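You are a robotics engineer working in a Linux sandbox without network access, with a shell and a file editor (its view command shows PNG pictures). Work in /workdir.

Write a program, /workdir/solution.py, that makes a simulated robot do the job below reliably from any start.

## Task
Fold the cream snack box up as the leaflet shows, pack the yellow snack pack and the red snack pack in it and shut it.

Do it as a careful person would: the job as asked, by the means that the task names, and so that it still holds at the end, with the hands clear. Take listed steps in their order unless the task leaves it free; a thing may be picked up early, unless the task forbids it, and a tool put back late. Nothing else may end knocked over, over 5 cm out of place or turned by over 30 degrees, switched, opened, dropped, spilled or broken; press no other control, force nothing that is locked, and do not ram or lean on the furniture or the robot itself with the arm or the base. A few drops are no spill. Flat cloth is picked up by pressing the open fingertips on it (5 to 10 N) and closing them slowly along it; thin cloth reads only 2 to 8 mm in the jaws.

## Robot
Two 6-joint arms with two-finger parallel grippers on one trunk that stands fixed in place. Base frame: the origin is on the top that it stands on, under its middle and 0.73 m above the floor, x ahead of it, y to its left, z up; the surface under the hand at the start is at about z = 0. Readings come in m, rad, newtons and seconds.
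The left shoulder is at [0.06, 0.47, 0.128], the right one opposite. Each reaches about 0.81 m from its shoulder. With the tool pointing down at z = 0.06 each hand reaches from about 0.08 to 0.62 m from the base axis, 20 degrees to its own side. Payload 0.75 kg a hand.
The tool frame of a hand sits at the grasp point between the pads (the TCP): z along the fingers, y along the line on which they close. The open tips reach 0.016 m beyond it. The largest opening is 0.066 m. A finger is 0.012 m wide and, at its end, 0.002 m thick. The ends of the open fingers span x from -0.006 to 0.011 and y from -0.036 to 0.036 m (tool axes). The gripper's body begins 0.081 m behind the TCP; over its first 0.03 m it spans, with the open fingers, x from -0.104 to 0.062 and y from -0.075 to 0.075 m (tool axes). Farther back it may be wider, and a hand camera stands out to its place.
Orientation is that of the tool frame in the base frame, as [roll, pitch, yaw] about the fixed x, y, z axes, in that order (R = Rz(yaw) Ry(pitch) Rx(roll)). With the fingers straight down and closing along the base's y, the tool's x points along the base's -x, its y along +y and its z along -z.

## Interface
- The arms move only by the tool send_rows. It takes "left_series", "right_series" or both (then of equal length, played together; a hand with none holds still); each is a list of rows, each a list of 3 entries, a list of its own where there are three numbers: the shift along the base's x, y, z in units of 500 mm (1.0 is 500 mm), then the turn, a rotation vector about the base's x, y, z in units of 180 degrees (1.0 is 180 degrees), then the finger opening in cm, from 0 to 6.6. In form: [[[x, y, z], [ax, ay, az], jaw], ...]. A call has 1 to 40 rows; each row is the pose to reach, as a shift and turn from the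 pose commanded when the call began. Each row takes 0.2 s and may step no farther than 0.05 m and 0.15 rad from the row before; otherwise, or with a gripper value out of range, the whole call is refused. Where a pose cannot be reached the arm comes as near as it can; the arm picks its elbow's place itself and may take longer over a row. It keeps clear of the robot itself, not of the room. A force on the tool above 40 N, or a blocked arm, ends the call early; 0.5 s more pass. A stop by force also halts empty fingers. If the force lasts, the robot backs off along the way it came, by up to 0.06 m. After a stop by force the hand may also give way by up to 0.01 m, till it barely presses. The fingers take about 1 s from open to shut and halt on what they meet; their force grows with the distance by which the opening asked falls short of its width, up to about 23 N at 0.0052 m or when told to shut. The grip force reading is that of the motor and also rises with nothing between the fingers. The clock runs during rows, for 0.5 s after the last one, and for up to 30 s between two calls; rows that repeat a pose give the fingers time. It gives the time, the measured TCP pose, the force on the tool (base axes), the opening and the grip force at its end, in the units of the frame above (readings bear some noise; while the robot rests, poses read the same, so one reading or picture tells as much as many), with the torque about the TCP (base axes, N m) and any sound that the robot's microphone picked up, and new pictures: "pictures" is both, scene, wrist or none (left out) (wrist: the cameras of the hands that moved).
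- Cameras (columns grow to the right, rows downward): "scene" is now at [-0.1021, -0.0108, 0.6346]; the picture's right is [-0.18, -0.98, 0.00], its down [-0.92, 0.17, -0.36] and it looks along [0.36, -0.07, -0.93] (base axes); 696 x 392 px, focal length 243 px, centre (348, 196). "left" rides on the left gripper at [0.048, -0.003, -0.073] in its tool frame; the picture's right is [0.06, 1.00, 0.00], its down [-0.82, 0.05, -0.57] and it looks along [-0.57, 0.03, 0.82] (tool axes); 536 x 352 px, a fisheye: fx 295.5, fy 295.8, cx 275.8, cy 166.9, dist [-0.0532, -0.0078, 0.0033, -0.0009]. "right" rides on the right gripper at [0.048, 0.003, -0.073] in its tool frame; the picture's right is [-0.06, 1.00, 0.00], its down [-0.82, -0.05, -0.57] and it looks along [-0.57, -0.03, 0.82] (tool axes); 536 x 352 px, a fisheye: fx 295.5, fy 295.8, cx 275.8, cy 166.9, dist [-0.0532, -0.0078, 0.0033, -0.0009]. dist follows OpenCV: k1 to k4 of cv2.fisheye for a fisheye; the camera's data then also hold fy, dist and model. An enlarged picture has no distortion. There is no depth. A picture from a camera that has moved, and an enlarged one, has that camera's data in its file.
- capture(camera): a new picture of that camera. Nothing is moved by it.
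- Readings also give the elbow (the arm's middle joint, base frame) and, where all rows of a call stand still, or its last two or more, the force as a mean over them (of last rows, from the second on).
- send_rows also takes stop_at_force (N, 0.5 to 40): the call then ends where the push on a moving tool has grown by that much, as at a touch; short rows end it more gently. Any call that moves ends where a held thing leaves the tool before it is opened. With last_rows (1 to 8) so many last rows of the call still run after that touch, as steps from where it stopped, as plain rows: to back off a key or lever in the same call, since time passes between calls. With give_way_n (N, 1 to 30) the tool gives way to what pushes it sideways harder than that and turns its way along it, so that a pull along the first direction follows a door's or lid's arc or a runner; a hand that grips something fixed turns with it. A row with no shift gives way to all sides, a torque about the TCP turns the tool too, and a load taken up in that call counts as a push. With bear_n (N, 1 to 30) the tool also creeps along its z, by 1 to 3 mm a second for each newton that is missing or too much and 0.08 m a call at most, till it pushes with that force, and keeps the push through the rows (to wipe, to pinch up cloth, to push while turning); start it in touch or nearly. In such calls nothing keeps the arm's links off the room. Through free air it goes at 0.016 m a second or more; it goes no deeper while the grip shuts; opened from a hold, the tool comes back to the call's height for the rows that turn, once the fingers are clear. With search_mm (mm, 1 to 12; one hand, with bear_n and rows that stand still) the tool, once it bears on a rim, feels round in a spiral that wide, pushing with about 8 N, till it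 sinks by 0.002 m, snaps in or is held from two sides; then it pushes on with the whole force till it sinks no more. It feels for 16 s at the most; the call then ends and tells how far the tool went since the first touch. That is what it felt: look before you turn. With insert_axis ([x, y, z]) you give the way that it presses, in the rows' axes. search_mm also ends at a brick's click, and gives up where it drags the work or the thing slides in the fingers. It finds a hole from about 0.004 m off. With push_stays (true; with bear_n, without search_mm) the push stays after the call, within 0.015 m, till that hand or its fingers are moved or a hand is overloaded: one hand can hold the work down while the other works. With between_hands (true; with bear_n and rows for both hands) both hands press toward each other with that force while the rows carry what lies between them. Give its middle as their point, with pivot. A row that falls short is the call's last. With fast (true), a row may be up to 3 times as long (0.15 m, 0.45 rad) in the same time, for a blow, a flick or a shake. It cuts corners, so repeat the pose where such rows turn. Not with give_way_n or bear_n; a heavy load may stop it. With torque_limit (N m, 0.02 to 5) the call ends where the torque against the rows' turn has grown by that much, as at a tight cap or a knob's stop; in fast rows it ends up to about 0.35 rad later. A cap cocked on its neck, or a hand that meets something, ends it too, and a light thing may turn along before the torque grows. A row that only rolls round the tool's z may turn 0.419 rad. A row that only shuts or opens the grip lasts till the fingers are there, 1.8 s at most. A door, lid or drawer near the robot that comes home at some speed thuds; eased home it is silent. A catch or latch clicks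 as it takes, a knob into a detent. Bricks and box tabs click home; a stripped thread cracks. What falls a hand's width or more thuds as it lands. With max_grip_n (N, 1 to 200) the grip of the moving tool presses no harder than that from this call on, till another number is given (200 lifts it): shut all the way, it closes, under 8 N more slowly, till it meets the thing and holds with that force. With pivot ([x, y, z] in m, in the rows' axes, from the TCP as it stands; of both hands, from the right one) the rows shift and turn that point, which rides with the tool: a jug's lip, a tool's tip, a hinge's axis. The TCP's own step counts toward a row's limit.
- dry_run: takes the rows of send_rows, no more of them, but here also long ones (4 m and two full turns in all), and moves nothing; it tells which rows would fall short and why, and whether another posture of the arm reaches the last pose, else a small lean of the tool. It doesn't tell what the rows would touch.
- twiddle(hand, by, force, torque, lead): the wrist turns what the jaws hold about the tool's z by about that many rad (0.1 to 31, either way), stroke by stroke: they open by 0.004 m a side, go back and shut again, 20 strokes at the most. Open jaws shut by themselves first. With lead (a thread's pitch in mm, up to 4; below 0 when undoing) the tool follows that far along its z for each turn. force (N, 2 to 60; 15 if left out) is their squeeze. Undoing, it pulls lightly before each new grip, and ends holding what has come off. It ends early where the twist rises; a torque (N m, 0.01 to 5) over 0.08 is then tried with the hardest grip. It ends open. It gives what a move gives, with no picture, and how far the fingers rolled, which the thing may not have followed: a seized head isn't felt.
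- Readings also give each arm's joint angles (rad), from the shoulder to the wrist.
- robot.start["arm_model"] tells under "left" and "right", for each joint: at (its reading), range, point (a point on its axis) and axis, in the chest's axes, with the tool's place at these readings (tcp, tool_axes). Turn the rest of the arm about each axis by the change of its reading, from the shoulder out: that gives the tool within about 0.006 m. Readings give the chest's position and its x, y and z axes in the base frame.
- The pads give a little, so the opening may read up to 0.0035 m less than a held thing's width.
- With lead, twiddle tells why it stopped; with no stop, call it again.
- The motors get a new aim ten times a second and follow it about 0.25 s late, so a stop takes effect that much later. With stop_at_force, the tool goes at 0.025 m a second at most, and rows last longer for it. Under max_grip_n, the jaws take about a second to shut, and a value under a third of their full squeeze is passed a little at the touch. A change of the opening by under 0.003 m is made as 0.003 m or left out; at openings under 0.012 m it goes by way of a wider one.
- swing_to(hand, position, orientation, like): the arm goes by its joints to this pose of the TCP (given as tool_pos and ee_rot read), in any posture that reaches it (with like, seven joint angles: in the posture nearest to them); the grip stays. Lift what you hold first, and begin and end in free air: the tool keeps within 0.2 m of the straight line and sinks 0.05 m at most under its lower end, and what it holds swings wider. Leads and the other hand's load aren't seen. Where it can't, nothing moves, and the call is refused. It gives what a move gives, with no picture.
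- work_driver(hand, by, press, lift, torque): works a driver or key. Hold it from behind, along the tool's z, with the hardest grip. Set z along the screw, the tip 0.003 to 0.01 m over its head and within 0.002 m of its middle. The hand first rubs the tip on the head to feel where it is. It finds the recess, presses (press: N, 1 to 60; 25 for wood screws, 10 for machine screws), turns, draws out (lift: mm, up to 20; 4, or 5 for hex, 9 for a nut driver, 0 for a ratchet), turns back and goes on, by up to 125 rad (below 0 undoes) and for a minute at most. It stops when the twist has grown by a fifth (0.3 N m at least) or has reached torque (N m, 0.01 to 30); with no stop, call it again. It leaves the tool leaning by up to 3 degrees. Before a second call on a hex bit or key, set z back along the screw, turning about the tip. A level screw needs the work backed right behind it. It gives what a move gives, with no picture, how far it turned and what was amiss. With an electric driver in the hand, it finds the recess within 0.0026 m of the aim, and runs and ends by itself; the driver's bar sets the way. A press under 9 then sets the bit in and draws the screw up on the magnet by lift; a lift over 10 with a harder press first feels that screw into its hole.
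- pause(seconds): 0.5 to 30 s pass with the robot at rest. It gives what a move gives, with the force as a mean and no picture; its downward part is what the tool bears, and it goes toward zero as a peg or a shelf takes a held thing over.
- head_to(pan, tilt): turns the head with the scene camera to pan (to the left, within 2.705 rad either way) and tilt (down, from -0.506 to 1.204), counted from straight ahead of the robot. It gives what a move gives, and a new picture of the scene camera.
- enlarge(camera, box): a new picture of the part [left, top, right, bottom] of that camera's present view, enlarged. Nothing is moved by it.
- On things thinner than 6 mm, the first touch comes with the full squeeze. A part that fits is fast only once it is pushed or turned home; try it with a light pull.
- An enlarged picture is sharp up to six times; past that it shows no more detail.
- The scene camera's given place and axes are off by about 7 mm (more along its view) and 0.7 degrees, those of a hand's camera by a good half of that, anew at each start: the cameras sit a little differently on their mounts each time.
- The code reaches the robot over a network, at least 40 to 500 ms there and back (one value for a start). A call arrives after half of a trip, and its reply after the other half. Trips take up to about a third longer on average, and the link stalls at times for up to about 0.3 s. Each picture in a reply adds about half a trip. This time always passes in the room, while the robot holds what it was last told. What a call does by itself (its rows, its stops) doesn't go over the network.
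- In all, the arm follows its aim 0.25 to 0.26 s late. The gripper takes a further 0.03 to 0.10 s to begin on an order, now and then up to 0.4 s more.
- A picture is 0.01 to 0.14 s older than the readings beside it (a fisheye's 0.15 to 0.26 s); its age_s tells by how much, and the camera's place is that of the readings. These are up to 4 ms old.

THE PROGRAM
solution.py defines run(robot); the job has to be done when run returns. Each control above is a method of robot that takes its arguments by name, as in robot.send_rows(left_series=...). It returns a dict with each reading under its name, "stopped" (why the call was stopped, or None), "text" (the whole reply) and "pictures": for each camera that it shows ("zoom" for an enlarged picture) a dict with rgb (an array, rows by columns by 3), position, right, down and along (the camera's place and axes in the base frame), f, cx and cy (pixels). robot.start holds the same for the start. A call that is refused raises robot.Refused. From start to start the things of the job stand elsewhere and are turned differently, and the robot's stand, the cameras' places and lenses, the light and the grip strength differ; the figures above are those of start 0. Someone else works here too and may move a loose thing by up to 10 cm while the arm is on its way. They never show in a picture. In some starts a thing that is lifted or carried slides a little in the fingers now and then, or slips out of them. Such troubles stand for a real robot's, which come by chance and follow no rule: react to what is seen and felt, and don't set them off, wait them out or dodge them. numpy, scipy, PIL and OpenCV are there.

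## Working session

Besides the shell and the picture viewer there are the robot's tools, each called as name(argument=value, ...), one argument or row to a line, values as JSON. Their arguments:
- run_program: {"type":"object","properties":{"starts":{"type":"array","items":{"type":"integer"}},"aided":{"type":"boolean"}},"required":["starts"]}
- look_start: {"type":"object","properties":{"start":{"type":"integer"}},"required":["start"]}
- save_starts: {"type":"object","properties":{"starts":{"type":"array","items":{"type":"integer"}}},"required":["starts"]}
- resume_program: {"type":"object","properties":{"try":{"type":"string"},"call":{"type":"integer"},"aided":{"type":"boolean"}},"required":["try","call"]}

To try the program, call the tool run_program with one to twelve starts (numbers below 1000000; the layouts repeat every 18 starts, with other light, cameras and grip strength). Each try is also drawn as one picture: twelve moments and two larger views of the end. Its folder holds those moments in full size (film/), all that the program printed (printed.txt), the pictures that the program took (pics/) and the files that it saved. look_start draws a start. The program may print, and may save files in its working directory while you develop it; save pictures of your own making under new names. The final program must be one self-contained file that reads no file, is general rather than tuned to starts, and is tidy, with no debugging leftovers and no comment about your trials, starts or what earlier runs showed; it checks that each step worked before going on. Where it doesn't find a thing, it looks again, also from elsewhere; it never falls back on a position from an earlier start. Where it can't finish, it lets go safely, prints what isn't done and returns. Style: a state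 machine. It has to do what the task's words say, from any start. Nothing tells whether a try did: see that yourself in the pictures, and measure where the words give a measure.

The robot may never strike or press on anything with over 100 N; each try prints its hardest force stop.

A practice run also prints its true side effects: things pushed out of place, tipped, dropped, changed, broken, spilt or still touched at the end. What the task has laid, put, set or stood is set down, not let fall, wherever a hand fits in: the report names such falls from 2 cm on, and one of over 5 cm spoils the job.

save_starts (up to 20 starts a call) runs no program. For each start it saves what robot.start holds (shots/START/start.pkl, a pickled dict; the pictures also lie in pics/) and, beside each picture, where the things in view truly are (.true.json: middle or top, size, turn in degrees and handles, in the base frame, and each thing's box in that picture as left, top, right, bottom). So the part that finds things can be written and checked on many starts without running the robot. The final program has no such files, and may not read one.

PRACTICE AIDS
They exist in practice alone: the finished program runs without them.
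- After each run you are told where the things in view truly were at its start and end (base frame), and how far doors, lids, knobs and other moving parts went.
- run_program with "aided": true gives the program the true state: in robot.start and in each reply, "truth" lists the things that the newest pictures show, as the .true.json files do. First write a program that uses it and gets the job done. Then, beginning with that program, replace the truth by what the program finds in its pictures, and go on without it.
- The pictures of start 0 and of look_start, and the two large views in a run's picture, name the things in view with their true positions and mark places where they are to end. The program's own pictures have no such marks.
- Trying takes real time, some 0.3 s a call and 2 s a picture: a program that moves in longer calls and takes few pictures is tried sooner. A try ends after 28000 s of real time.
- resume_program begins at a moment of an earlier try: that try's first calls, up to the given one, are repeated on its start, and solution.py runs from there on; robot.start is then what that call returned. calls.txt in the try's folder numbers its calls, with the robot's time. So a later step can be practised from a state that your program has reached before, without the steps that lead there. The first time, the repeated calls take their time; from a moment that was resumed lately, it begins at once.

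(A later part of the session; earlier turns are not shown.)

```bash
cd /workdir; cat src/f_hands.py src/g_fold.py
```

```text
# ---------------------------------------------------------------- what the hands do

PARKED = np.array([0, -.1, 1.4, 0, 1.8, 0])
JOINT_STEP = np.array([.1, .09, .1, .14, .14, .14])
HOLD_FORCE = 20


def finger(R, width=0., side=None):
    """The four corners of a fingertip from the hand's point, and the edges that rise from them.

    Shut, both fingers count as one; of open ones, that on the given side.
    """
    faces = ((-2 * MM, -.445), (2 * MM, .445))
    if width:
        faces = np.sign(R[:, 1] @ side) * np.array([(width / 2 - .75 * MM, .0875), (width / 2 + 1.25 * MM, .445)])
    corners = np.array([(x * 6 * MM, y, 0) for x in (1, -1) for y, _ in faces])
    edges = np.array([(x * .36, slope, -1) for x in (1, -1) for _, slope in faces])
    return corners @ R.T, edges @ R.T


def behind_edge(panel, along, tip, outward, depth, short=0.):
    """Where the hand is when its finger, `depth` past the free edge, bears on the panel from outside."""
    corners, edges = tip
    slope = -(edges @ outward) / edges[:, 2]
    i = np.argmax(slope - .02 * corners[:, 2] / MM)
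    flank = unit(Z - outward * slope[i])
    down = flank if flank @ panel.inner > 0 else panel.out
    return panel.at(along, panel.high[1] - short, -CARD / 2) - down * depth - corners[i]


def behind_face(panel, along, out, tip):
    """Where the hand is when its fingertip is over this point of the outer face and bears on it."""
    p = panel.at(along, out) - tip[0].mean(0)
    return p + panel.inner * short_of(panel, p, tip)


def short_of(panel, p, tip):
    """How far a finger of the hand at p is from the panel's outer face."""
    corners, edges = tip
    local = ((p + corners + edges * np.arange(0, 70, 2)[:, None, None] * MM).reshape(-1, 3) - panel.origin) @ panel.axes
    over = np.all((local[:, :2] > panel.low) & (local[:, :2] < panel.high), 1)
    return -local[over if over.any() else slice(4), 2].max() - CARD / 2


def sole(tip):
    """How far the lowest corner of a fingertip lies under the hand's point."""
    return -tip[0][:, 2].min()


def arm_spheres(arm, readings, width):
    return spheres(arm.side, readings + arm.offset, width) + arm.shift


def spread_over(items, count):
    return [items[i] for i in np.linspace(0, len(items) - 1, count).astype(int)]


class Hands:
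    """Moves that the steps are made of."""

    def __init__(self, world):
        self.world, self.rig = world, world.rig

    def hazard(self, arm, path, width, beside):
        """What it costs to take an arm through these joint angles, past the box and the other arm's spheres."""
        at, sheets = arm_spheres(arm, path, max(width, arm.width)), self.world.sheets()
        guard = own_room(spheres(arm.side, path, max(width, arm.width)))
        gaps = [guard, room(at, self.world.but() + sheets), headroom(at), *(between(at, other) for other in beside)]
        costs = crowding(np.min(gaps, 0), .05) + 10 * (guard < 5 * MM) + (5 * np.maximum(strain(path) - .9, 0)) ** 2 + .015
        return costs[1:].sum(0) + 10 * crossings(at, sheets)

    def route(self, arm, goal, width, beside):
        """The joint angles along a clear route through free air: the best of a few plain ones, improved by trial."""
        start, chance = arm.joints_for(arm.p, arm.R), np.random.default_rng(0)

        def raised(q, by):
            return q - np.array([0, 1, -.3, 0, -.3, 0]) * by

        def path(vias):
            stops = [start, *vias, goal]
            return np.vstack([start] + [np.linspace(a, b, int(np.ceil(np.abs((b - a) / JOINT_STEP).max())) + 1)[1:]
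                                        for a, b in zip(stops, stops[1:])])

        def cheapest_of(routes):
            return min(((self.hazard(arm, path(vias), width, beside), np.array(vias)) for vias in routes), key=lambda pair: pair[0])

        cost, vias = cheapest_of([[raised(start, a), raised(goal, b)] for a, b in itertools.product((0, .25, .5), repeat=2)]
                                 + [[raised(start, a), np.r_[waist, PARKED[1:]], raised(goal, b)]
                                    for a, b, waist in itertools.product((0, .25), (0, .25), (start[0], goal[0]))])
        for spread in np.geomspace(.3, .08, 14):
            if cost > 1.5:
                nudges = chance.normal(0, spread, (10, *vias.shape)) * (chance.random((10, len(vias), 1)) < .6)
                cost, vias = cheapest_of([vias, *vias + nudges])
        return np.vstack([path(vias)[1:], goal])

    def travel(self, goals):
        """Take arms to their joint angles and openings; together, unless they would come too near each other."""
        ends = {arm: [arm_spheres(arm, *end) for end in ((arm.joints(), arm.width), goals.get(arm)) if end] for arm in self.rig.arms}
        paths = {arm: self.route(arm, *goal, ends[self.rig.other(arm)]) for arm, goal in goals.items()}
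        turns = [[arm] for arm in paths]
        if len(paths) == 2:
            times = np.arange(max(map(len, paths.values())))
            gaps = between(*(arm_spheres(arm, path[np.minimum(times, len(path) - 1)], OPEN) for arm, path in paths.items()))
            turns = [list(paths)] if gaps.min() > min(.05, gaps[0], gaps[-1]) - 4 * MM else turns
        for arms in turns:
            for arm in arms:
                arm.bias = np.zeros(6)
            self.rig.move({arm: [Way(*arm.pose_at(q), goals[arm][1], np.zeros(3)) for q in paths[arm]] for arm in arms}, step=None)

    def reach(self, ways):
        """Bring each hand through free air to its way."""
        self.travel({arm: (arm.joints_for(way.p, way.R), way.width or 0.) for arm, way in ways.items()})

    def park(self):
        """Put the arms out of the head camera's way; after a stop, tell the robot anew where they are to be."""
        self.travel({arm: (PARKED, arm.width) for arm in self.rig.arms if np.abs(arm.joints_for(arm.p, arm.R) - PARKED).max() > 1e-4})
        for arm in self.rig.arms:
            if arm.unsure:
                arm.swing(PARKED)

    def press(self, arm, p, force, tip=None):
        """Set a fingertip down with the hand over the surface point p; tell how much too high it reads."""
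        p = p + Z * sole(tip or finger(arm.R))
        arm.move([Way(p + Z * 8 * MM), Way(p + Z * 3 * MM), Way(p, force=-Z * force)])
        for _ in range(4):
            if arm.felt()[2] > .6 * force:
                return arm.pose()[0][2] - p[2]
            arm.go(arm.p - Z * 2.5 * MM)
        raise Retry('the fingertips met nothing')

    def lift_off(self, *arms):
        ways = {}
        for arm in arms:
            p, height, arm.bias = arm.pose()[0], HOVER, np.zeros(6)
            while height > .01 and strain(arm.joints_for(p + Z * height, arm.R)) > .9:
                height -= .01
            ways[arm] = [Way(p + Z * 3 * MM, force=np.zeros(3)), Way(p + Z * height)]
        if ways:
            self.rig.move(ways)

    def leave(self, *arms):
        self.lift_off(*arms)
        self.park()

    def way_out(self, arm):
        """The point to which a hand gets away best in a straight line."""
        p, other = arm.pose()[0], self.rig.other(arm)
        ways = unit(np.vstack([ROUND[ROUND[:, 2] >= 0], -arm.R[:, 2], Z - arm.R[:, 2]]))
        path = arm.joints_for(np.linspace(p, p + ways * .08, 9), arm.R)
        costs = self.hazard(arm, path, arm.width, [arm_spheres(other, other.joints(), other.width)])
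        return p + ways[np.argmin(costs - 2 * ways[:, 2] + 2 * ways @ arm.R[:, 2])] * .08

    def withdraw(self):
        """Let go of whatever the hands are at, draw them back and park them; a move that fails is passed over."""
        moves = (lambda arm: arm.go(arm.pose()[0], force=np.zeros(3)),
                 lambda arm: arm.go(width=min(OPEN, arm.opening() + .016) if arm.opening() > MM else 0., max_grip_n=200),
                 lambda arm: arm.move([Way(arm.p + Z * 4 * MM), Way(self.way_out(arm))]))
        for move, arm in itertools.product(moves, [arm for arm in self.rig.arms if arm.pose()[0][2] < .22]):
            with contextlib.suppress(Retry):
                move(arm)
        try:
            self.park()
        except Retry:
            for arm in self.rig.arms:
                arm.swing(PARKED)


class Step(Hands):
    """A piece of work on the box as it now stands: its `roles`, the angles `expected` after it, and how to `play` it."""

    roles, expected, movable = (), {}, True

    def __init__(self, world):
        super().__init__(world)
        self.box = world.box

    @staticmethod
    def jointly(lead, helper):
        return 0.

    def cast(self, R=np.eye(3), t=np.zeros(3), bound=np.inf):
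        """The cost of the step and the hands' parts in it, were the box turned and shifted like this."""
        return cast(self.world, self.roles, R, t, bound, self.jointly)

    def through(self, names, keys, step=5):
        """The box at short steps while the named creases go from their present angles through the keys."""
        keys = np.array([[self.box.angles[name] for name in names], *keys], float)
        rows = [np.linspace(a, b, int(np.abs(b - a).sum() / step) + 2)[1:] for a, b in zip(keys, keys[1:])]
        return [self.box.bent(dict(zip(names, row))) for row in np.vstack([keys[:1], *rows])]

    def held(self, lead, xs, ys, best=(0, 0), weight=.1, push=np.zeros(3), panels=('floor',)):
        """The leading role, and that of a hand which holds flat card down at one of these spots, and pushes along it."""
        (tools, costs), packs = POKERS, [self.world.things[colour][0] for colour in self.world.packed()]
        strokes = [((x, y), [Key(spot, box, force=push - Z * HOLD_FORCE) for box in lead.boxes], tools,
                    costs + weight * np.hypot(x - best[0], y - best[1]) / 50 + crowding(room(hand_spheres(spot, tools, 0.), packs), .012))
                   for x in xs for y in ys for spot in [self.box.at(x, y, 3)]]
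        return lead, Role(strokes, 0., panels)

    def take_up(self, hold, pusher, over):
        """Bring both hands over their places and hold the box down."""
        spot = self.box.at(*hold.label, 3)
        self.reach({hold.arm: Way(spot, hold.R).raised(), pusher: over})
        self.world.confirm()
        self.press(hold.arm, spot, HOLD_FORCE)


# ---------------------------------------------------------------- folding the tray

HOOK, WIDE = .05, .064
COUNTER = .4  # the part of a push that the holding hand pushes back


def rests_at(peak):
    """The angle to which a crease springs back."""
    return .63 * (peak - 14)


def walls(box):
    return [name for name in ('left side', 'right side') if box.angles[name] > 75] + ['front wall'] * bool(latched(box))


class Raise(Step):
    """Carry the free edge of a row of panels up and over through the key angles, with one finger of the open hand.

    The finger pushes across the last panel with a force that `pushes` gives by the whole bend, and at first
    `edgewise` too, so that friction takes a low edge along. With `jam` it goes on where ears are in the way.
    """

    def __init__(self, world, names, keys, expected, pushes, edgewise, leans, hold=3, short=0., jam=0, step=5):
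        super().__init__(world)
        self.names, self.expected, self.boxes = names, expected, self.through(names, keys, step)
        self.pushes, self.edgewise, self.hold, self.short, self.jam = pushes, edgewise, hold, short, jam
        last, (x, y) = names[-1], PANELS[names[-1]][2]
        self.outward, boxes = self.box.R @ [x, y, 0], spread_over(self.boxes, 4)
        forces = [self.force(box) for box in boxes[:-1]] + [boxes[-1][last].inner * max(jam, *pushes[1])]
        tools = astride(self.outward, leans, leans[0], weight=3 if self.box.bend(names) < 3 else .2)  # a tilted finger slips off flat card
        strokes = [(along, [Key(box[last].at(along, box[last].high[1] - .01) + self.outward * (gap - HOOK / 2), box, force=force)
                            for box, gap, force in zip(boxes, (.02, .008, .004, 0), forces)], *tools)
                   for along in ((0,) if names == FRONT else (-.04, 0, .04))]
        spots = (np.array([15, -15, -45]) * x, (-45, 0, 45)) if x else ((-35, 0, 35), np.array([30, -10, -50]) * y)
        self.roles = self.held(Role(strokes, HOOK, family(names[0])), *spots, (0, -10 * y), push=self.outward * edgewise * COUNTER)

    def force(self, box):
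        panel, bend = box[self.names[-1]], box.bend(self.names)
        return (panel.inner * np.interp(bend, *self.pushes) * np.interp(bend - self.box.bend(self.names), (0, 20), (.25, 1))
                - panel.out * np.interp(bend, (25, 45, 100), (self.edgewise, min(self.edgewise, 11), 0)))

    def play(self, lead, hold):
        pusher, outward, edge, last = lead.arm, self.outward, self.box[self.names[-1]], self.boxes[-1]
        tip, rise = finger(lead.R, HOOK, outward), np.zeros(3)
        first = np.clip(edge.at(0, edge.high[1] - self.short, -CARD / 2)[2], 0, 16 * MM)

        def way(box, load=1.):
            depth = np.interp(box.bend(self.names), (45, 75), (first, 16 * MM))
            return Way(behind_edge(box[self.names[-1]], lead.label, tip, outward, depth, self.short) + rise, force=self.force(box) * load)

        def push(ways):
            self.rig.move({pusher: ways, hold.arm: [Way(force=-Z * HOLD_FORCE - way.force * [COUNTER, COUNTER, 0]) for way in ways]}, step=None)

        low = first < 14 * MM
        start = way(self.box).p + outward * (10 if low else 18) * MM
        self.take_up(hold, pusher, Way(start, lead.R, HOOK).raised())
        if low:
            rise = Z * self.press(pusher, start * [1, 1, 0], 6, tip)
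        else:
            pusher.go(start)
        push([Way(way(self.box).p + outward * gap, force=self.force(self.box) * part - Z * 4 * low)
              for gap, part in ((5 * MM, .3), (0, .8), (0, 1))])
        self.note('hooked', pusher)
        for part in np.array_split(self.boxes, 2):
            push([way(box) for box in part])
            self.note('raise', pusher)
        if self.jam:
            goal = way(last)
            pusher.go(force=unit(goal.force) * self.jam)
            for _ in range(10):
                if (pusher.pose()[0] - goal.p) @ unit(goal.force) > 2 * MM:
                    break
                self.rig.call('pause', seconds=.5)
            pusher.move([goal])
        self.rig.call('pause', seconds=self.hold)
        self.note('held', pusher)
        push([way(last.bent({name: last.angles[name] * part for name in self.names}), load) for part, load in np.linspace((1, .6), (.45, 0), 10)])
        self.leave(pusher, hold.arm)


class ByWall(Step):
    """A step in which one hand pinches a standing wall and takes the tray through a row of poses."""

    def pinching(self, boxes, penalty):
        """The role of that hand; `penalty` gives the cost of pinching at a point."""
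        box, strokes = self.box, []
        for name, along in itertools.product(walls(box), (0, -.045, .045)):
            label, lean = (name, (along, .032, .0034 * (name == 'front wall'))), 90 - box.angles[name]
            tools, costs = astride(unit(-box[name].inner * [1, 1, 0]), (lean,), lean)
            strokes.append((label, self.keys(label, boxes), tools, costs + penalty(box[name].at(*label[1]), along)))
        touched = walls(box) + (['left front ear', 'right front ear'] + FRONT) * bool(latched(box))
        return Role(strokes, .02, touched)

    def keys(self, label, boxes):
        name, grip = label
        return [Key(box[name].at(*grip), box, box.move('floor')[0] @ self.box.R.T) for box in boxes]

    def ways(self, lead, boxes):
        return [Way(key.p, key.turn @ lead.R) for key in self.keys(lead.label, boxes)]

    def over(self, lead):
        grip, = self.ways(lead, [self.box])
        return Way(grip.p, grip.R, .03)

    def pinch(self, lead):
        arm, grip = lead.arm, self.over(lead)
        arm.go(grip.p + Z * .025)
        arm.settle()
        arm.move([grip])
        arm.go(width=0.)
        if not .5 * MM < arm.opening() < 16 * MM:
            raise Retry('the wall is not between the fingers')


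class Tip(ByWall):
    """Start the fold of a wall that lies flat: hold it down and tip the tray up against it."""

    def __init__(self, world, name, angle):
        super().__init__(world)
        self.name, self.angle, self.expected = name, angle, {name: rests_at(angle - 4)}
        wall, y = self.box[name], 127 * PANELS[name][2][1]
        lead = self.pinching([self.box.tipped(name, t) for t in (0, 4, angle / 3, angle * 2 / 3, angle)] + [self.box.bent(self.expected)],
                             lambda p, _: (.07 / ((wall.origin - p) @ wall.out)) ** 4 / 2)
        self.roles = self.held(lead, (-25, 0, 25), (y,), (0, y), panels=family(name))

    def play(self, lead, hold):
        arm, rest = lead.arm, self.expected[self.name]

        def tip(start, end):
            angles = np.linspace(start, end, int(abs(end - start) / 3) + 2)[1:]
            arm.move(self.ways(lead, [self.box.tipped(self.name, t) for t in angles]), step=None, carrying=True)

        self.take_up(hold, arm, self.over(lead).raised())
        self.pinch(lead)
        tip(0, self.angle)
        self.rig.call('pause', seconds=2)
        self.note('tipped', arm)
        tip(self.angle, rest)
        self.lift_off(hold.arm)
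        tip(rest, 0)
        arm.go(width=.024)
        self.leave(arm)


class Ear(Step):
    """Carry an ear round its upright crease, pushing low with the pad of a finger so that the side stays as it stands."""

    def __init__(self, world, name, angle):
        super().__init__(world)
        self.name, self.angle, self.expected = name, angle, {name: rests_at(angle)}
        side, end, _ = name.split()
        self.outward, keys = unit(-self.box.bent({name: 0})[name].inner * [1, 1, 0]), []
        for t, gap in zip(np.linspace(self.box.angles[name], angle, 4), (.018, .008, .014, .02)):
            box, facing = self.box.bent({name: t}), self.facing(t)
            keys.append(Key(box[name].at(0, .042, -gap) * [1, 1, 0] + Z * .016 - facing @ self.outward * WIDE / 2, box, facing, box[name].inner * 4))
        tools, costs = astride(self.outward, (8, 16), 8, (-44, -32, -18, -10, 0, 10, 18, 32, 44))
        skids = crowding(.5 - tools[..., 2] @ self.box.bent({name: 0})[name].out, .35) * 2  # fingers that point at the ear's end slip off it
        self.roles = self.held(Role([(None, keys, tools, costs + skids)], WIDE, [name, f'{side} side']),
                               np.array([20, -15, -50]) * SIDES[side], np.array([-40, 5, 50]) * (1 if end == 'front' else -1), weight=.05)

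    def facing(self, angle):
        """The turn with which the hand follows the ear, as long as a push on its upper edge would wedge it fast."""
        return turn(Z, np.sign(self.box[self.name].along[2]) * np.clip(angle, -10, 55))

    def play(self, lead, hold):
        pusher, name, now = lead.arm, self.name, self.box.angles[self.name]

        def way(angle, force):
            panel, R = self.box.bent({name: angle})[name], self.facing(angle) @ lead.R
            tip, slant = finger(R, WIDE, self.facing(angle) @ self.outward), R[:, 2] @ panel.out / -R[2, 2]
            p = behind_face(panel, -np.sign(panel.along[2]) * 13 * MM, np.clip(.042 + .014 * slant, .03, .05), tip)
            return Way(p + Z * max(0, 11 * MM + sole(tip) - p[2]), R, WIDE, panel.inner * force)

        start = way(now, 0)
        start.p = start.p - self.box[name].inner * 12 * MM
        self.take_up(hold, pusher, start.raised())
        pusher.move([start])
        pusher.move([way(t, np.interp(t, (now, now + 20, self.angle + 1), (0, 1.5, 4.5))) for t in np.linspace(now, self.angle, 24)], step=None)
        self.rig.call('pause', seconds=5)
        self.note('held', pusher)
        pusher.move([way(t, 0) for t in np.linspace(self.angle, 60, 10)], step=None)
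        self.leave(pusher, hold.arm)


class Roll(Step):
    """Push the inner wall over with one finger, catch the front wall with the other, and pinch till the tabs click."""

    expected, sprung_back = LATCHED, dict(zip(FRONT, (52, 55, 45)))

    def __init__(self, world):
        super().__init__(world)
        self.outward, now = -self.box.R @ Y, [0, self.box.angles['wall top'], self.box.angles['inner wall']]
        self.boxes = self.through(FRONT, np.maximum([(91, 20, 18), (90, 75, 20), (90, 90, 30), (90, 90, 62)], now), 8)
        self.leans = [turn(self.box.R @ X, np.interp(box.bend(FRONT), (185, 212, 240), (18, 0, -17))) for box in self.boxes]
        keys = [Key(box['inner wall'].at(0, .032, -.004) + lean @ self.outward * half, box, lean)
                for box, lean, half in zip(spread_over(self.boxes, 4), spread_over(self.leans, 4), (.042, .028, .022, .016))]
        keys.append(Key(self.box.at(0, -83, 14), self.box.bent(self.expected), turn(self.box.R @ X, -10)))
        self.roles = self.held(Role([(None, keys, *astride(self.outward))], .04, FRONT + ['left front ear', 'right front ear', 'floor']),
                               (-40, 0, 40), (20, 55), (0, 40))

    def play(self, lead, hold):
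        pusher, upright, outward, ways = lead.arm, lead.R, self.outward, []
        for box, lean in zip(self.boxes, self.leans):
            R, inner, bend, width = lean @ upright, box['inner wall'], box.bend(FRONT), .056
            reach = np.interp(bend, (190, 240), (.035, .041))
            for _ in range(3 if bend > 170 else 0):
                p = behind_face(inner, 0, reach, finger(R, width, -outward))
                width -= short_of(box['front wall'], p, finger(R, width, outward))
            width = min(.056, width + np.interp(bend, (170, 200), (.016, 0)))
            force = inner.inner * np.interp(bend, (90, 140, 185, 205), (1, 6, 7, 0)) - Z * np.interp(bend, (185, 205, 245), (0, 8, 11))
            ways.append(Way(behind_face(inner, 0, reach, finger(R, width, -outward)), R, width, force))
        start = ways[0].p + outward * 12 * MM
        self.take_up(hold, pusher, Way(start, ways[0].R, .056).raised())
        pusher.go(start)
        pusher.move(ways, step=None)
        self.world.box = self.box.bent(self.sprung_back)
        self.note('roll', pusher)
        pusher.settle()
        clicks, pusher.bias = self.rig.clicks, np.zeros(6)
        pusher.go(pusher.pose()[0], force=-Z * 3)
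        self.note('eased', pusher)
        pusher.go(width=0.)
        self.rig.call('pause', seconds=1)
        self.note('pinch', pusher)
        for lean in 10, 15:
            if self.rig.clicks == clicks:
                pusher.go(pusher.pose()[0] + outward * 2 * MM, upright, force=-Z * 3)
                pusher.go(pusher.pose()[0], force=-Z * 12)
                pusher.go(pusher.pose()[0], turn(self.box.R @ X, -lean) @ upright, force=-Z * 10)
                self.note('rocked', pusher)
        pusher.go(force=np.zeros(3), width=.03)
        self.leave(pusher, hold.arm)
```

```bash
cd /workdir; export OMP_NUM_THREADS=1 OPENBLAS_NUM_THREADS=1
(timeout 560 python dev/plan.py 0 1 2 3 5 6 7 > /tmp/o1.txt 2>&1 & timeout 560 python dev/plan.py 8 9 10 11 14 17 > /tmp/o2.txt 2>&1; wait); cat /tmp/o1.txt /tmp/o2.txt
```

```text
0 124,-226,-169: Ralr0.2 RaLSr0.2 [15.0>159,-164,-214] Rarr0.2 RaRSr0.1 EaLBr0.1 EaRBr0.1 EaRFl0.2 EaLFr0.4 RaLS2r0.1 RaRS2r0.1 [138.5>134,-149,-249] TiFr0.1 RaFl0.3 RoFl0.2 TiBl0.2 RaBr0.8 [12.0>180,-64,-204] TwLWr0.1 TwRWr0.3 [2.0>145,-99,-114b20] CrRWr0.1 [12.0>180,-84,-78] CrLWl0.1 [14.8>169,-74,-138] TwPr0.1 Payl0.1 Parl0.2 [11.1>180,-109,-39] ShLl0.1 PrLr0.0 44s
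1 104,-173,162: Ralr0.1 RaLSr0.2 [61.5>180,-174,147] Rarr0.2 RaRSr0.1 EaLBr0.1 EaRBr0.1 EaRFl0.2 EaLFr0.3 RaLS2r0.1 RaRS2l0.1 [95.8>155,-134,117] TiFr0.0 RaFl0.2 RoFl0.2 TiBl0.2 RaBr0.1 [12.0>180,-64,156] TwLWr0.1 TwRWr0.3 [2.0>155,-89,240b20] CrRWr0.1 [12.0>194,15,300] CrLWl0.1 TwPl0.3 Payl0.1 Parl1.0 [5.3>229,0,360] ShLl0.2 PrLr0.0 67s
2 85,-192,161: Ralr0.1 RaLSr0.2 [54.8>159,-199,155] Rarr0.2 RaRSr0.2 EaLBr0.1 EaRBr0.1 EaLFr0.5 [3.8>130,-139,116] EaRFl0.2 RaRS2l0.1 RaLS2r0.1 TiFr0.0 RaFl0.2 RoFl0.2 TiBl0.4 RaBr0.5 [12.0>159,-64,155] TwLWr0.1 TwRWr0.4 [2.0>145,-99,239b20] CrRWr0.2 [12.0>169,-114,284] CrLWl0.1 [14.7>169,-114,215] TwPr0.1 Payl0.2 Parl0.3 [10.1>169,-114,320] ShLl0.1 PrLr0.0 47s
3 98,-185,149: Ralr0.1 RaLSr0.2 [30.4>155,-184,154] Rarr0.2 RaRSr0.2 EaLBr0.1 EaRBr0.2 EaLFr0.8 [1.9>105,-149,115] EaRFl0.1 RaRS2l0.1 RaLS2r0.1 TiFr0.0 RaFl0.2 RoFl0.4 [6.1>184,-114,121] TiBl0.1 RaBr0.0 [10.2>194,-64,166] TwRWr0.2 TwLWr0.3 [2.0>134,-124,246] CrRWr0.2 [12.0>184,0,276] CrLWl0.1 [14.9>159,-74,222] TwPr0.1 Payl0.1 [4.7>194,-14,177b20] Parl0.0 ShLr0.4 PrLl0.0 61s
5 124,232,-20: Rarl0.3 RaRSl0.2 [18.9>180,150,55] Ralr0.1 RaLSr0.1 EaRBl0.1 EaLBl0.1 EaLFr0.1 [20.6>130,140,64] EaRFl0.5 RaLS2r0.1 RaRS2l0.1 TiFl0.0 RaFr0.2 RoFr0.2 TiBr0.4 RaBl0.8 [12.0>169,50,4] TwLWl0.0 TwRWl0.3 [2.0>169,75,-85b20] CrRWr0.1 CrLWl0.1 [12.0>169,75,-40] TwPl0.1 Payr0.1 Parr0.3 [7.5>169,100,-145] ShLr0.1 PrLl0.0 56s
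6 135,-140,-180: Ralr0.2 RaLSr0.1 [78.6>194,-174,-174] Rarr0.1 RaRSr0.1 EaLBr0.1 EaRBr0.5 EaLFl0.2 [4.5>130,-149,-249] EaRFl0.1 RaRS2l0.1 RaLS2r0.1 TiFr0.1 RaFl0.4 RoFl0.2 TiBl0.3 RaBr0.8 [12.0>184,-64,-204] TwLWr0.1 TwRWr0.3 [2.0>145,-99,-114b20] CrRWr0.1 [12.0>169,-64,-84] CrLWl0.1 [14.8>169,-64,-138] TwPr0.1 Payl0.1 Parl0.2 [14.9>169,-109,-39] ShLl0.1 PrLr0.0 47s
7 131,-195,-175: Ralr0.1 RaLSr0.1 Rarr0.6 RaRSr0.6 EaLBr0.4 [2.2>130,-164,-244b40] EaRBr0.2 EaRFl0.1 EaLFr0.5 RaRS2l0.1 RaLS2r0.1 TiFr0.8 RaFl0.2 RoFl0.2 [2.5>184,-114,-238] TiBl0.1 RaBr0.0 [9.9>180,-74,-199] TwLWr0.3 TwRWr0.3 [2.0>155,-89,-124b20] CrRWr0.2 [12.0>169,-34,-79] CrLWl0.1 [15.0>180,-64,-139] TwPr0.1 Payl0.1 Parl0.3 [13.4>169,-99,-34] ShLl0.1 PrLr0.0 46s
8 218,135,9: Rall0.1 Rarl0.1 RaLSl0.1 RaRSl0.1 EaLBl0.1 EaRBl0.1 EaRFl0.3 EaLFr0.5 RaRS2l0.1 RaLS2l0.1 [41.5>205,140,-101] TiFr0.0 RaFl0.1 RoFl0.2 TiBr0.1 [2.1>194,50,-56] RaBl0.3 TwLWl0.0 CrLWl0.1 [12.0>209,15,-122] TwRWr0.3 CrRWr0.4 TwPr0.3 Payr0.1 Parr0.2 [3.3>229,100,-137] ShLr0.1 PrLl0.0 53s
9 115,-201,-167: Ralr0.2 RaLSr0.1 [1.7>155,-164,-212] Rarr0.2 RaRSr0.1 EaLBr0.1 EaRBr0.1 EaRFl0.3 EaLFr0.3 RaLS2r0.1 RaRS2r0.1 [157.3>130,-149,-247] TiFr0.1 RaFl0.3 RoFl0.2 TiBl0.3 RaBr0.7 [12.0>169,-59,-202] TwLWr0.1 TwRWr0.3 [2.0>134,-99,-118b20] CrRWr0.2 [12.0>169,-59,-82] CrLWl0.1 [14.8>159,-74,-137] TwPr0.1 Payl0.1 Parl0.2 [19.5>169,-114,-37] ShLl0.1 PrLr0.0 38s
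10 60,-191,-177: Ralr0.4 RaLSl0.4 [15.0>194,-174,-177] Rarr0.1 RaRSr0.2 EaLBr0.1 EaRBr0.5 EaLFl0.3 [4.1>130,-149,-246] EaRFl0.1 RaRS2l0.1 RaLS2r0.1 TiFr0.0 RaFl0.3 RoFl0.2 TiBl0.4 RaBr0.5 [12.0>169,-49,-201] TwLWr0.1 TwRWr0.3 [2.0>159,-84,-126b20] CrRWr0.2 [12.0>169,-24,-75] CrLWl0.1 [14.4>180,-64,-141] TwPr0.1 Payl0.0 Parl0.2 [15.1>169,-109,-36] ShLl0.1 PrLr0.0 63s
11 90,-181,164: Ralr0.1 RaLSl0.2 [60.6>180,-189,149] Rarr0.2 RaRSr0.2 EaLBr0.1 EaRBr0.1 EaRFl0.3 EaLFr0.5 RaRS2l0.1 RaLS2r0.1 [103.9>145,-134,119] TiFr0.1 RaFl0.2 RoFl0.2 TiBl0.2 RaBr0.1 [12.0>169,-64,158] TwLWr0.2 TwRWr0.3 [2.0>159,-74,239b20] CrRWr0.1 [12.0>184,-64,278] CrLWl0.1 [12.9>209,-99,317] TwPl0.3 Payl0.4 [6.7>194,-64,248] Parl0.2 [12.4>184,-109,317] ShLl0.1 PrLr0.0 73s
14 188,69,-7: [3.8>120,200,-7] Rarl0.1 RaRSl0.1 Rall0.2 RaLSl0.2 EaRBl0.2 [3.6>134,165,58b40] EaLBl0.2 EaLFr0.2 EaRFl0.3 RaLS2r0.1 RaRS2l0.1 [5.6>145,135,64] TiFl0.1 RaFr0.2 RoFr0.2 TiBr0.2 RaBl0.2 [12.0>169,50,4] TwLWl0.1 TwRWl0.3 [2.0>184,35,-85b20] CrRWr0.1 CrLWl0.1 [12.0>159,75,-46] TwPl0.1 Payr0.0 Parr0.7 [8.5>180,115,-136] ShLr0.1 PrLl0.0 81s
17 115,-244,145: [6.0>180,-174,154] Ralr0.1 RaLSr0.1 Rarr0.2 RaRSr0.1 EaLBr0.1 EaRBr0.1 EaRFl0.4 EaLFr0.6 RaLS2r0.1 RaRS2r0.1 [85.9>134,-149,109] TiFr0.1 RaFl0.3 RoFl0.4 TiBl0.2 RaBr0.9 [12.0>180,-74,154] TwLWr0.2 TwRWr0.3 [2.0>159,-99,244] CrRWr0.1 [12.0>180,-99,274] CrLWl0.1 [12.0>180,-99,208] TwPr0.1 Payl0.2 Parl0.2 [8.3>194,-124,313] ShLl0.1 PrLr0.0 67s
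```

```bash
cd /workdir; cat src/h_lid.py src/i_shut.py
```

```text
# ---------------------------------------------------------------- the lid's wings and flap

# The stages of a crimp: the wing's angle, the slant of the jaws to the lid, how far in the rear finger
# bears (mm), how far it leans the lid, and the push along the lid (N).
CRIMP = ((0, 48, 20, 0, 0), (0, 48, 23, 5, 0), (0, 48, 34, 5, 1), (80, 52, 43, 5, 3), (90, 55, 50, 5, 5), (100, 55, 59, 5, 6),
         (112, 61, 58, 5, 3), (130, 71, 57, 5, 2), (150, 81, 55, 5, 2), (168, 86, 53, 5, 1), (95, 86, 51, 4, 0))


def endwise(outward, normal, end, tilts, best):
    """Orientations with the jaws on either face, pointing at a crease or tilted towards its end, and their costs."""
    ways = np.array(list(itertools.product((1, -1), tilts)), float)
    tools = [frame(-outward * np.cos(t) - end * np.sin(t), normal * flip) for flip, t in zip(ways[:, 0], np.radians(ways[:, 1]))]
    return np.array(tools), .01 * np.abs(np.abs(ways[:, 1]) - best)


class Twist(Step):
    """Take a wing or the flap between the fingers and turn it about its crease."""

    def __init__(self, world, name, angle):
        super().__init__(world)
        self.name, self.angle, panel, up = name, angle, self.box[name], self.box['lid'].out
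        self.rest = rests_at(angle - 12) if angle > self.box.angles[name] else self.box.angles[name] * .8
        self.expected = {name: self.rest, 'back wall': self.box.angles['back wall'] * (.7 if name == 'lid flap' else 1)}
        end, tilts, along = (panel.along, (-36, -18, 0, 18, 36), 0.) if name == 'lid flap' else (up, (35, 50, 62, 74), np.sign(panel.along @ up) * .04)
        keys = [Key(panel.at(along, .06) + up * .03 * (name != 'lid flap'), self.box)] + [
            Key(box[name].at(along, .016), box, R) for box, R in map(self.swung, np.linspace(self.box.angles[name], angle, 4))]
        self.roles = self.held(Role([(along, keys, *endwise(panel.out, panel.inner, end, tilts, 0))], .02, ['lid', name]),
                               (-50, 0, 50), (-50, 0, 40), weight=.05)

    def swung(self, angle):
        """The box with the panel at this angle, and the turn that takes it there; the lid goes back as the flap bends."""
        name = self.name
        back = min(max(angle - self.box.angles[name], 0) * .16 * (name == 'lid flap'), max(self.box.angles['back wall'] - 15, 0))
        box = self.box.bent({name: angle, 'back wall': self.box.angles['back wall'] - back})
        return box, box[name].axes @ self.box[name].axes.T

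    def play(self, lead, hold):
        pusher, now = lead.arm, self.box.angles[self.name]

        def way(angle, width, back=0.):
            box, rotation = self.swung(angle)
            return Way(box[self.name].at(lead.label, .014) - rotation @ lead.R[:, 2] * back, rotation @ lead.R, width)

        self.take_up(hold, pusher, way(now, .04, .06).raised())
        pusher.move([way(now, .04, .06), way(now, .04), way(now, .006)])
        pusher.move([way(angle, .006) for angle in np.linspace(now, self.angle, 25)], step=None)
        self.rig.call('pause', seconds=4)
        self.note('twisted', pusher)
        pusher.go(width=.016)
        pusher.move([way(angle, .016) for angle in np.linspace(self.angle, self.rest, 8)] + [way(self.rest, .03), way(self.rest, .03, .06)])
        self.leave(pusher, hold.arm)


class Crimp(Step):
    """With one finger behind the lid, wedge a standing wing over with the other; then roll on and pinch."""

    def __init__(self, world, name, narrowest):
        super().__init__(world)
        self.name, self.narrowest, self.expected = name, narrowest, {name: 95}
        flat, up = self.box.bent({name: 0})[name], self.box['lid'].out
        strokes = [(along, [self.stages(along)[i][0] for i in (0, 1, 3, 5, 7, 9, 11, 12)], *endwise(-flat.inner, flat.out, up, (0, 20, 35, 50, 60), 30))
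                   for along in (0., np.sign(flat.along @ up) * .025)]
        self.roles = self.held(Role(strokes, OPEN, LID + [name], hover=0.), (-50, 0, 50), (-30, 20, 55), (0, 55), .2)

    def stages(self, along):
        """For the approach round the lid's side and for each stage: the key, the opening of the jaws and their push."""
        stages, name, now = [], self.name, self.box.angles[self.name]
        for angle, slant, reach, lean, push in CRIMP:
            slant -= np.clip(64 - now, 0, 10) * (angle < 90)
            box = self.box.bent({'back wall': self.box.angles['back wall'] + lean, 'lid': self.box.angles['lid'] + lean / 2})
            flat, bent = box.bent({name: 0})[name], box.bent({name: max(angle, now)})
            rotation = turn(flat.along, slant) @ box.move('lid')[0] @ self.box.move('lid')[0].T
            line, behind = turn(flat.along, slant) @ flat.out, flat.at(along, -reach * MM, -CARD / 2)
            width = OPEN if angle <= 100 else (bent[name].at(along, flat.high[1], -CARD / 2) - behind) @ line
            stages.append((Key(behind + line * width / 2, bent, rotation), width, -flat.out * push))
        first, flat = stages[0][0], self.box.bent({name: 0})[name]
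        return [(first._replace(p=first.p + flat.out * out - flat.inner * back), OPEN, np.zeros(3))
                for out, back in ((.055, .04), (0, .025))] + stages

    def play(self, lead, hold):
        pusher, holder = lead.arm, hold.arm
        clear, start, *ways, loose = (Way(key.p, key.turn @ lead.R, width if width == OPEN else max(width - 7 * MM, self.narrowest), force)
                               for key, width, force in self.stages(lead.label))
        self.take_up(hold, pusher, clear)
        pusher.move([start])
        for way in ways:
            self.rig.move({pusher: [way], holder: [Way(force=-Z * 25 - way.force * [1, 1, 0] * .8)]}, step=.004)
            self.note('crimp', pusher)
        self.rig.call('pause', seconds=4)
        self.rig.move({pusher: [loose], holder: [Way(force=-Z * HOLD_FORCE)]}, step=.005)
        self.note('crimp loose', pusher)
        pusher.move([ways[0], start, clear], step=.01)
        self.note('crimp clear', pusher)
        self.leave(holder)


# ---------------------------------------------------------------- packing and shutting

CARRY_HEIGHT, TUCK_WIDTH = .085, .043
PACK_RIM = np.array(list(itertools.product((-.5, .5), np.linspace(-.5, .5, 5), (-.5, .5)))) * PACK


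class Pack(Step):
    """Take a pack by its width and lay it lengthwise in the box, x mm from the middle."""

    def __init__(self, world, colour, xs):
        super().__init__(world)
        self.colour, self.xs, (centre, axes, _) = colour, xs, world.things[colour][0]
        least, strokes = np.degrees(wrap(2 * (self.box.yaw - np.arctan2(axes[1, 0], axes[0, 0]))) / 2), []
        tools, costs = astride(axes[:, 0], tilts=(-32, -18, 0, 18, 32), weight=.8)
        solids = self.box.solids(family('back wall')) + world.but('board', *COLOURS)

        def risk(label):
            at = np.array([key.p + PACK_RIM @ (key.turn @ axes).T for key in self.keys(centre, *label, 17)[1:-1]])
            return 3 * crowding(min(distance(at, solids).min(), from_robot(at).min())) + label[2] + abs(label[1]) / 900

        for x, angle in itertools.product(xs, (least, least - 180, least + 180)):
            cost, label = min((risk(label), label) for label in itertools.product([x], [angle], (0, .1, .2, .3)))
            strokes.append((label, self.keys(centre, *label, 8), tools, costs + cost))
        self.roles = Role(strokes, PACK[0], ['floor', 'left side', 'right side'], ['board', *COLOURS]),

    def cast(self, R=np.eye(3), t=np.zeros(3), bound=np.inf):
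        """The pack stays where it is while the box is shifted."""
        world = self.world.imagined(self.box.placed(*(R @ self.box.centre + t)[:2], self.box.yaw + rotvec(R)[2]))
        role, = Pack(world, self.colour, self.xs).roles
        cost, parts = cast(world, [role], bound=bound - role.least)
        return cost + role.least, parts

    def keys(self, centre, x, angle, detour, count):
        """From the grip up, across in a bow that leads away from the lid, and down."""
        grip, goal, bow = centre - Z * 2 * MM, self.box.at(x, 12, 12), -self.box.R @ Y * 2 * detour
        across = [Key((grip + (goal - grip) * t + bow * t * (1 - t)) * [1, 1, 0] + Z * CARRY_HEIGHT, self.box, turn(Z, angle * t))
                  for t in np.linspace(0, 1, count)]
        return [Key(grip, self.box), *across, Key(goal, self.box, turn(Z, angle))]

    def play(self, lead):
        (x, angle, detour), arm, (centre, axes, _) = lead.label, lead.arm, self.world.things[self.colour][0]
        label, ahead = centre + axes @ [0, -LABEL_OFF, PACK[2] / 2], lead.R[:, 0]
        over = centre + Z * .045
        self.reach({arm: Way(over + ahead * max((label - over) @ ahead - .008, 0), lead.R, OPEN)})
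        arm.settle()
        self.world.confirm()
        seen = read_label(self.world.hand_view(arm)[0], self.colour, label)
        if not seen:
            arm.go(arm.p + Z * .035)
            seen = read_label(self.world.hand_view(arm)[0], self.colour, label)
        turned = np.degrees(rotvec(seen[1] @ axes.T)[2]) if seen else 0
        if not seen or np.linalg.norm(seen[0] - centre) > .015 or abs(turned) > 10:
            self.world.things[self.colour] = [seen] if seen else self.world.things[self.colour]
            raise Retry(f'the {self.colour} snack pack is not where it was')
        self.note('seen %s %.1f' % ((seen[0] - centre) * 1e3, turned), arm)
        grip, *carried, laid = (Way(key.p, key.turn @ turn(Z, turned) @ lead.R) for key in self.keys(seen[0], x, angle - turned, detour, 9))
        arm.go(grip.p + Z * .025, grip.R)
        arm.settle(MM)
        arm.go(grip.p)
        arm.go(width=0., max_grip_n=14)
        if not self.holds(arm):
            raise Retry(f'the {self.colour} snack pack is not between the fingers')
        arm.bias = np.zeros(6)
        try:
            arm.move(carried, step=.03, carrying=True)
            arm.settle()
            self.world.confirm()
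            self.note('over', arm)
            self.lay(arm, laid)
        except Retry:
            if self.holds(arm):
                nearest = np.argmin([np.linalg.norm(way.p - arm.pose()[0]) for way in carried])
                arm.move(carried[nearest::-1], step=.03, carrying=True)
                self.lay(arm, grip)
            raise
        self.world.things[self.colour] = [(laid.p + Z * 2 * MM, turn(Z, angle) @ axes, PACK / 2)]
        self.leave(arm)

    @staticmethod
    def holds(arm):
        return abs(arm.opening() - PACK[0]) < 6 * MM

    @staticmethod
    def lay(arm, way):
        arm.move([Way(way.p + Z * 8 * MM), Way(way.p, force=-Z * 3)], carrying=True)
        arm.go(width=.062, force=np.zeros(3), max_grip_n=200)


class Shut(Step):
    """One hand lowers the lid and then backs the box; the other holds it first, and then tucks the flap in."""

    expected, sprung_open = dict(zip(LID, (88, 92, 87))), dict(zip(LID, (50, 45, 70)))

    def __init__(self, world):
        super().__init__(world)
        back = self.box.R @ Y
        self.boxes = self.through(LID[:2], np.maximum([(66, 30), (84, 39), (90, 49)], (0, self.box.angles['lid'])), 6)
        self.leans = [turn(self.box.R @ X, -np.interp(box.bend(LID[:2]), (60, 135), (56, 40))) for box in self.boxes]
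        slid = self.boxes[-1].bent({'lid': self.boxes[-1].angles['lid'] - 7})  # the box gives way once it isn't held
        self.slid, shut = (box.placed(*self.box.at(0, y)[:2], self.box.yaw) for box, y in ((slid, -16), (slid.bent(self.expected), -36)))
        pokers = np.array([turn(back, tilt) @ turn(Z, roll) @ frame(-Z, back) for tilt in (0, -20, 20) for roll in range(0, 360, 30)])
        keys = [Key(behind_face(box['lid'], 0, .085, finger(lean @ pokers[0])) - box['lid'].inner * .004, box, lean)
                for box, lean in zip(spread_over(self.boxes, 4), spread_over(self.leans, 4))]
        landing, tucks = ([key._replace(p=key.p + Z * .004) for key, *_ in stages] for stages in self.tucking(self.slid))
        keys = [keys[0]._replace(p=self.clear_behind(keys[0].p)), *keys,
                *(Key(self.slid.at(0, 100, 30), box, self.leans[-1]) for box in (tucks[2].box, shut))]
        pinches = []
        for side, sign in SIDES.items():
            tools, costs = astride(self.box.R @ X * sign, tilts=(-44, -32, 32, 44), weight=0)
            fit = (tools[:, 2, 0] > 0) & (tools[..., 2] @ back > 0)
            pinches.append((side, [Key(self.box.at(94 * sign, -38, 30), key.box) for key in keys[:5:2]], tools[fit], costs[fit]))
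        self.roles = (Role([(None, keys, pokers, np.repeat([0, .1, .1], 12))], 0., LID),
                      Role(pinches, .01, ['floor', 'left side', 'right side', 'left front ear', 'right front ear'] + FRONT,
                           meets=[(k, 0) for k in range(5)]),
                      Role([(None, [landing[0], landing[-2], tucks[0], tucks[2]], *astride(back, weight=.6))],
                           TUCK_WIDTH, LID[1:] + FRONT, meets=[(4, 0), (4, 1), (5, 1), (5, 3)]))

    def clear_behind(self, p):
        back = self.box.R @ Y
        return p + back * (((self.box.corners(family('lid')) - p) @ back).max() + .022)

    @staticmethod
    def straddle(box):
        """With the front finger on the flap and the rear one on the lid: how far out that one bears, and the turn of the hand."""
        low, lid = box['lid flap'].at(0, .025, -CARD / 2), box['lid']
        out, inner = (low - lid.at(0, 0, -CARD / 2)) @ lid.axes[:, 1:]
        out -= np.sqrt((TUCK_WIDTH - 1.5 * MM) ** 2 - inner ** 2)
        _, y, z = (lid.at(0, out, -CARD / 2) - low) @ box.R
        return out, turn(box.R @ X, np.degrees(np.arctan2(z, y)))

    @classmethod
    def tucking(cls, standing):
        """The stages by which a hand takes the lid over, astride the flap's crease, and those by which it tucks the flap in."""
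        def stage(lid, flap, width=TUCK_WIDTH, push=0):
            box = standing.bent(dict(zip(LID, (90, lid, flap))))
            out, lean = cls.straddle(box.bent({'lid': max(lid, 56)}))
            p = box['lid'].at(0, out, -CARD / 2) - lean @ box.R @ Y * (width - 1.5 * MM) / 2
            return Key(p, box, lean), width, box['lid flap'].inner * push - Z * min(push, 1.5)

        now = min(standing.angles['lid flap'], 80)
        landing = [stage(lid, now, OPEN) for lid in np.linspace(standing.angles['lid'] - 5, 56, 4)] + [stage(56, now), stage(62, now + 4)]
        tucks = [stage(68, 85, push=3), stage(70, 106, push=6), stage(81, 106, push=6)]
        box, lean = standing.bent(dict(zip(LID, (90, 82, 90)))), turn(standing.R @ X, 10)
        rear = box['lid'].at(0, cls.straddle(tucks[-1][0].box)[0] + .002, -CARD / 2)
        return landing, tucks + [(Key(rear - lean @ box.R @ Y * .032, box, lean), WIDE, -Z * 2)]

    def play(self, lead, pinch, tuck):
        pusher, holder, spot = lead.arm, pinch.arm, self.box.at(94 * SIDES[pinch.label], -38, 30)
        ways = [Way(behind_face(box['lid'], 0, .085, finger(lean @ lead.R)), lean @ lead.R, 0., box['lid'].inner * 3)
                for box, lean in zip(self.boxes, self.leans)]
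        start = Way(self.clear_behind(ways[0].p), ways[0].R, force=np.zeros(3))
        self.reach({holder: Way(spot, pinch.R, .03).raised(), pusher: start.raised()})
        self.world.confirm()
        holder.go(spot)
        holder.settle()
        holder.go(width=0.)
        holder.go(force=-Z * 8)
        try:
            pusher.move([start])
            pusher.move(ways, step=None)
            self.note('lowered', pusher)
            holder.move([Way(force=np.zeros(3)), Way(width=.02), Way(spot - pinch.R[:, 2] * .07)])
            self.tuck_in(pusher, tuck)
        except Retry:
            away = [Way(width=min(holder.opening() + .023, OPEN)), Way(holder.pose()[0] - holder.R[:, 2] * .07, force=np.zeros(3))]
            for arm, retreat in (pusher, [start]), (holder, away):
                with contextlib.suppress(Retry):
                    arm.move(retreat)
            raise
        finally:
            self.world.box = self.world.box.bent(self.sprung_open)
        self.leave(pusher, holder)

    def tuck_in(self, pusher, tuck):
        holder, world = tuck.arm, self.world

        def ways(guess, leeway):
            world.follow(guess, LID[1:])
            if np.linalg.norm(world.box.centre - guess.centre) > leeway or world.box.angles['lid'] < 30:
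                raise Retry('the box has slid away under the fingers')
            return [[Way(key.p, key.turn @ world.box.R @ self.box.R.T @ tuck.R, width, force) for key, width, force in stages]
                    for stages in self.tucking(world.box)]

        landing, _ = ways(self.slid, .04)
        self.reach({holder: Way(landing[0].p - landing[0].R[:, 2] * .06, landing[0].R, OPEN)})
        holder.settle(3 * MM)
        holder.move(landing, step=.008)
        self.note('astride', holder)
        _, tucks = ways(world.box.bent({'lid': 62, 'lid flap': world.box.angles['lid flap'] + 4}), .017)
        back, behind = world.box.R @ Y, behind_face(world.box['back wall'], 0, .03, finger(pusher.R))
        pusher.move([Way(pusher.p + Z * .012, force=np.zeros(3)), Way(behind + back * .025 + Z * .06), Way(behind + back * .02), Way(behind)])
        for i, way in enumerate(tucks):
            self.rig.move({holder: [way], pusher: [Way(force=-back * max(way.force @ back - 1.5, 0))]}, step=.005)
            if i in (1, 2):
                pusher.settle()
                holder.settle()
            self.note('tuck', holder)
        pusher.go(pusher.p + back * .015)


class PressShut(Step):
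    """Press down a lid whose flap is in."""

    expected, movable = Shut.expected, False

    def __init__(self, world):
        super().__init__(world)
        self.spot = self.box.at(0, -58, 54)
        self.roles = Role([(None, [Key(self.spot + Z * .025, self.box)], POKERS[0], 6 * POKERS[1])], 0., LID),

    def play(self, lead):
        self.reach({lead.arm: Way(self.spot, lead.R).raised()})
        self.world.confirm()
        lead.arm.move([Way(self.spot + Z * .035), Way(self.spot + Z * sole(finger(lead.R)), force=-Z * 4)], step=.006)
        self.leave(lead.arm)
```

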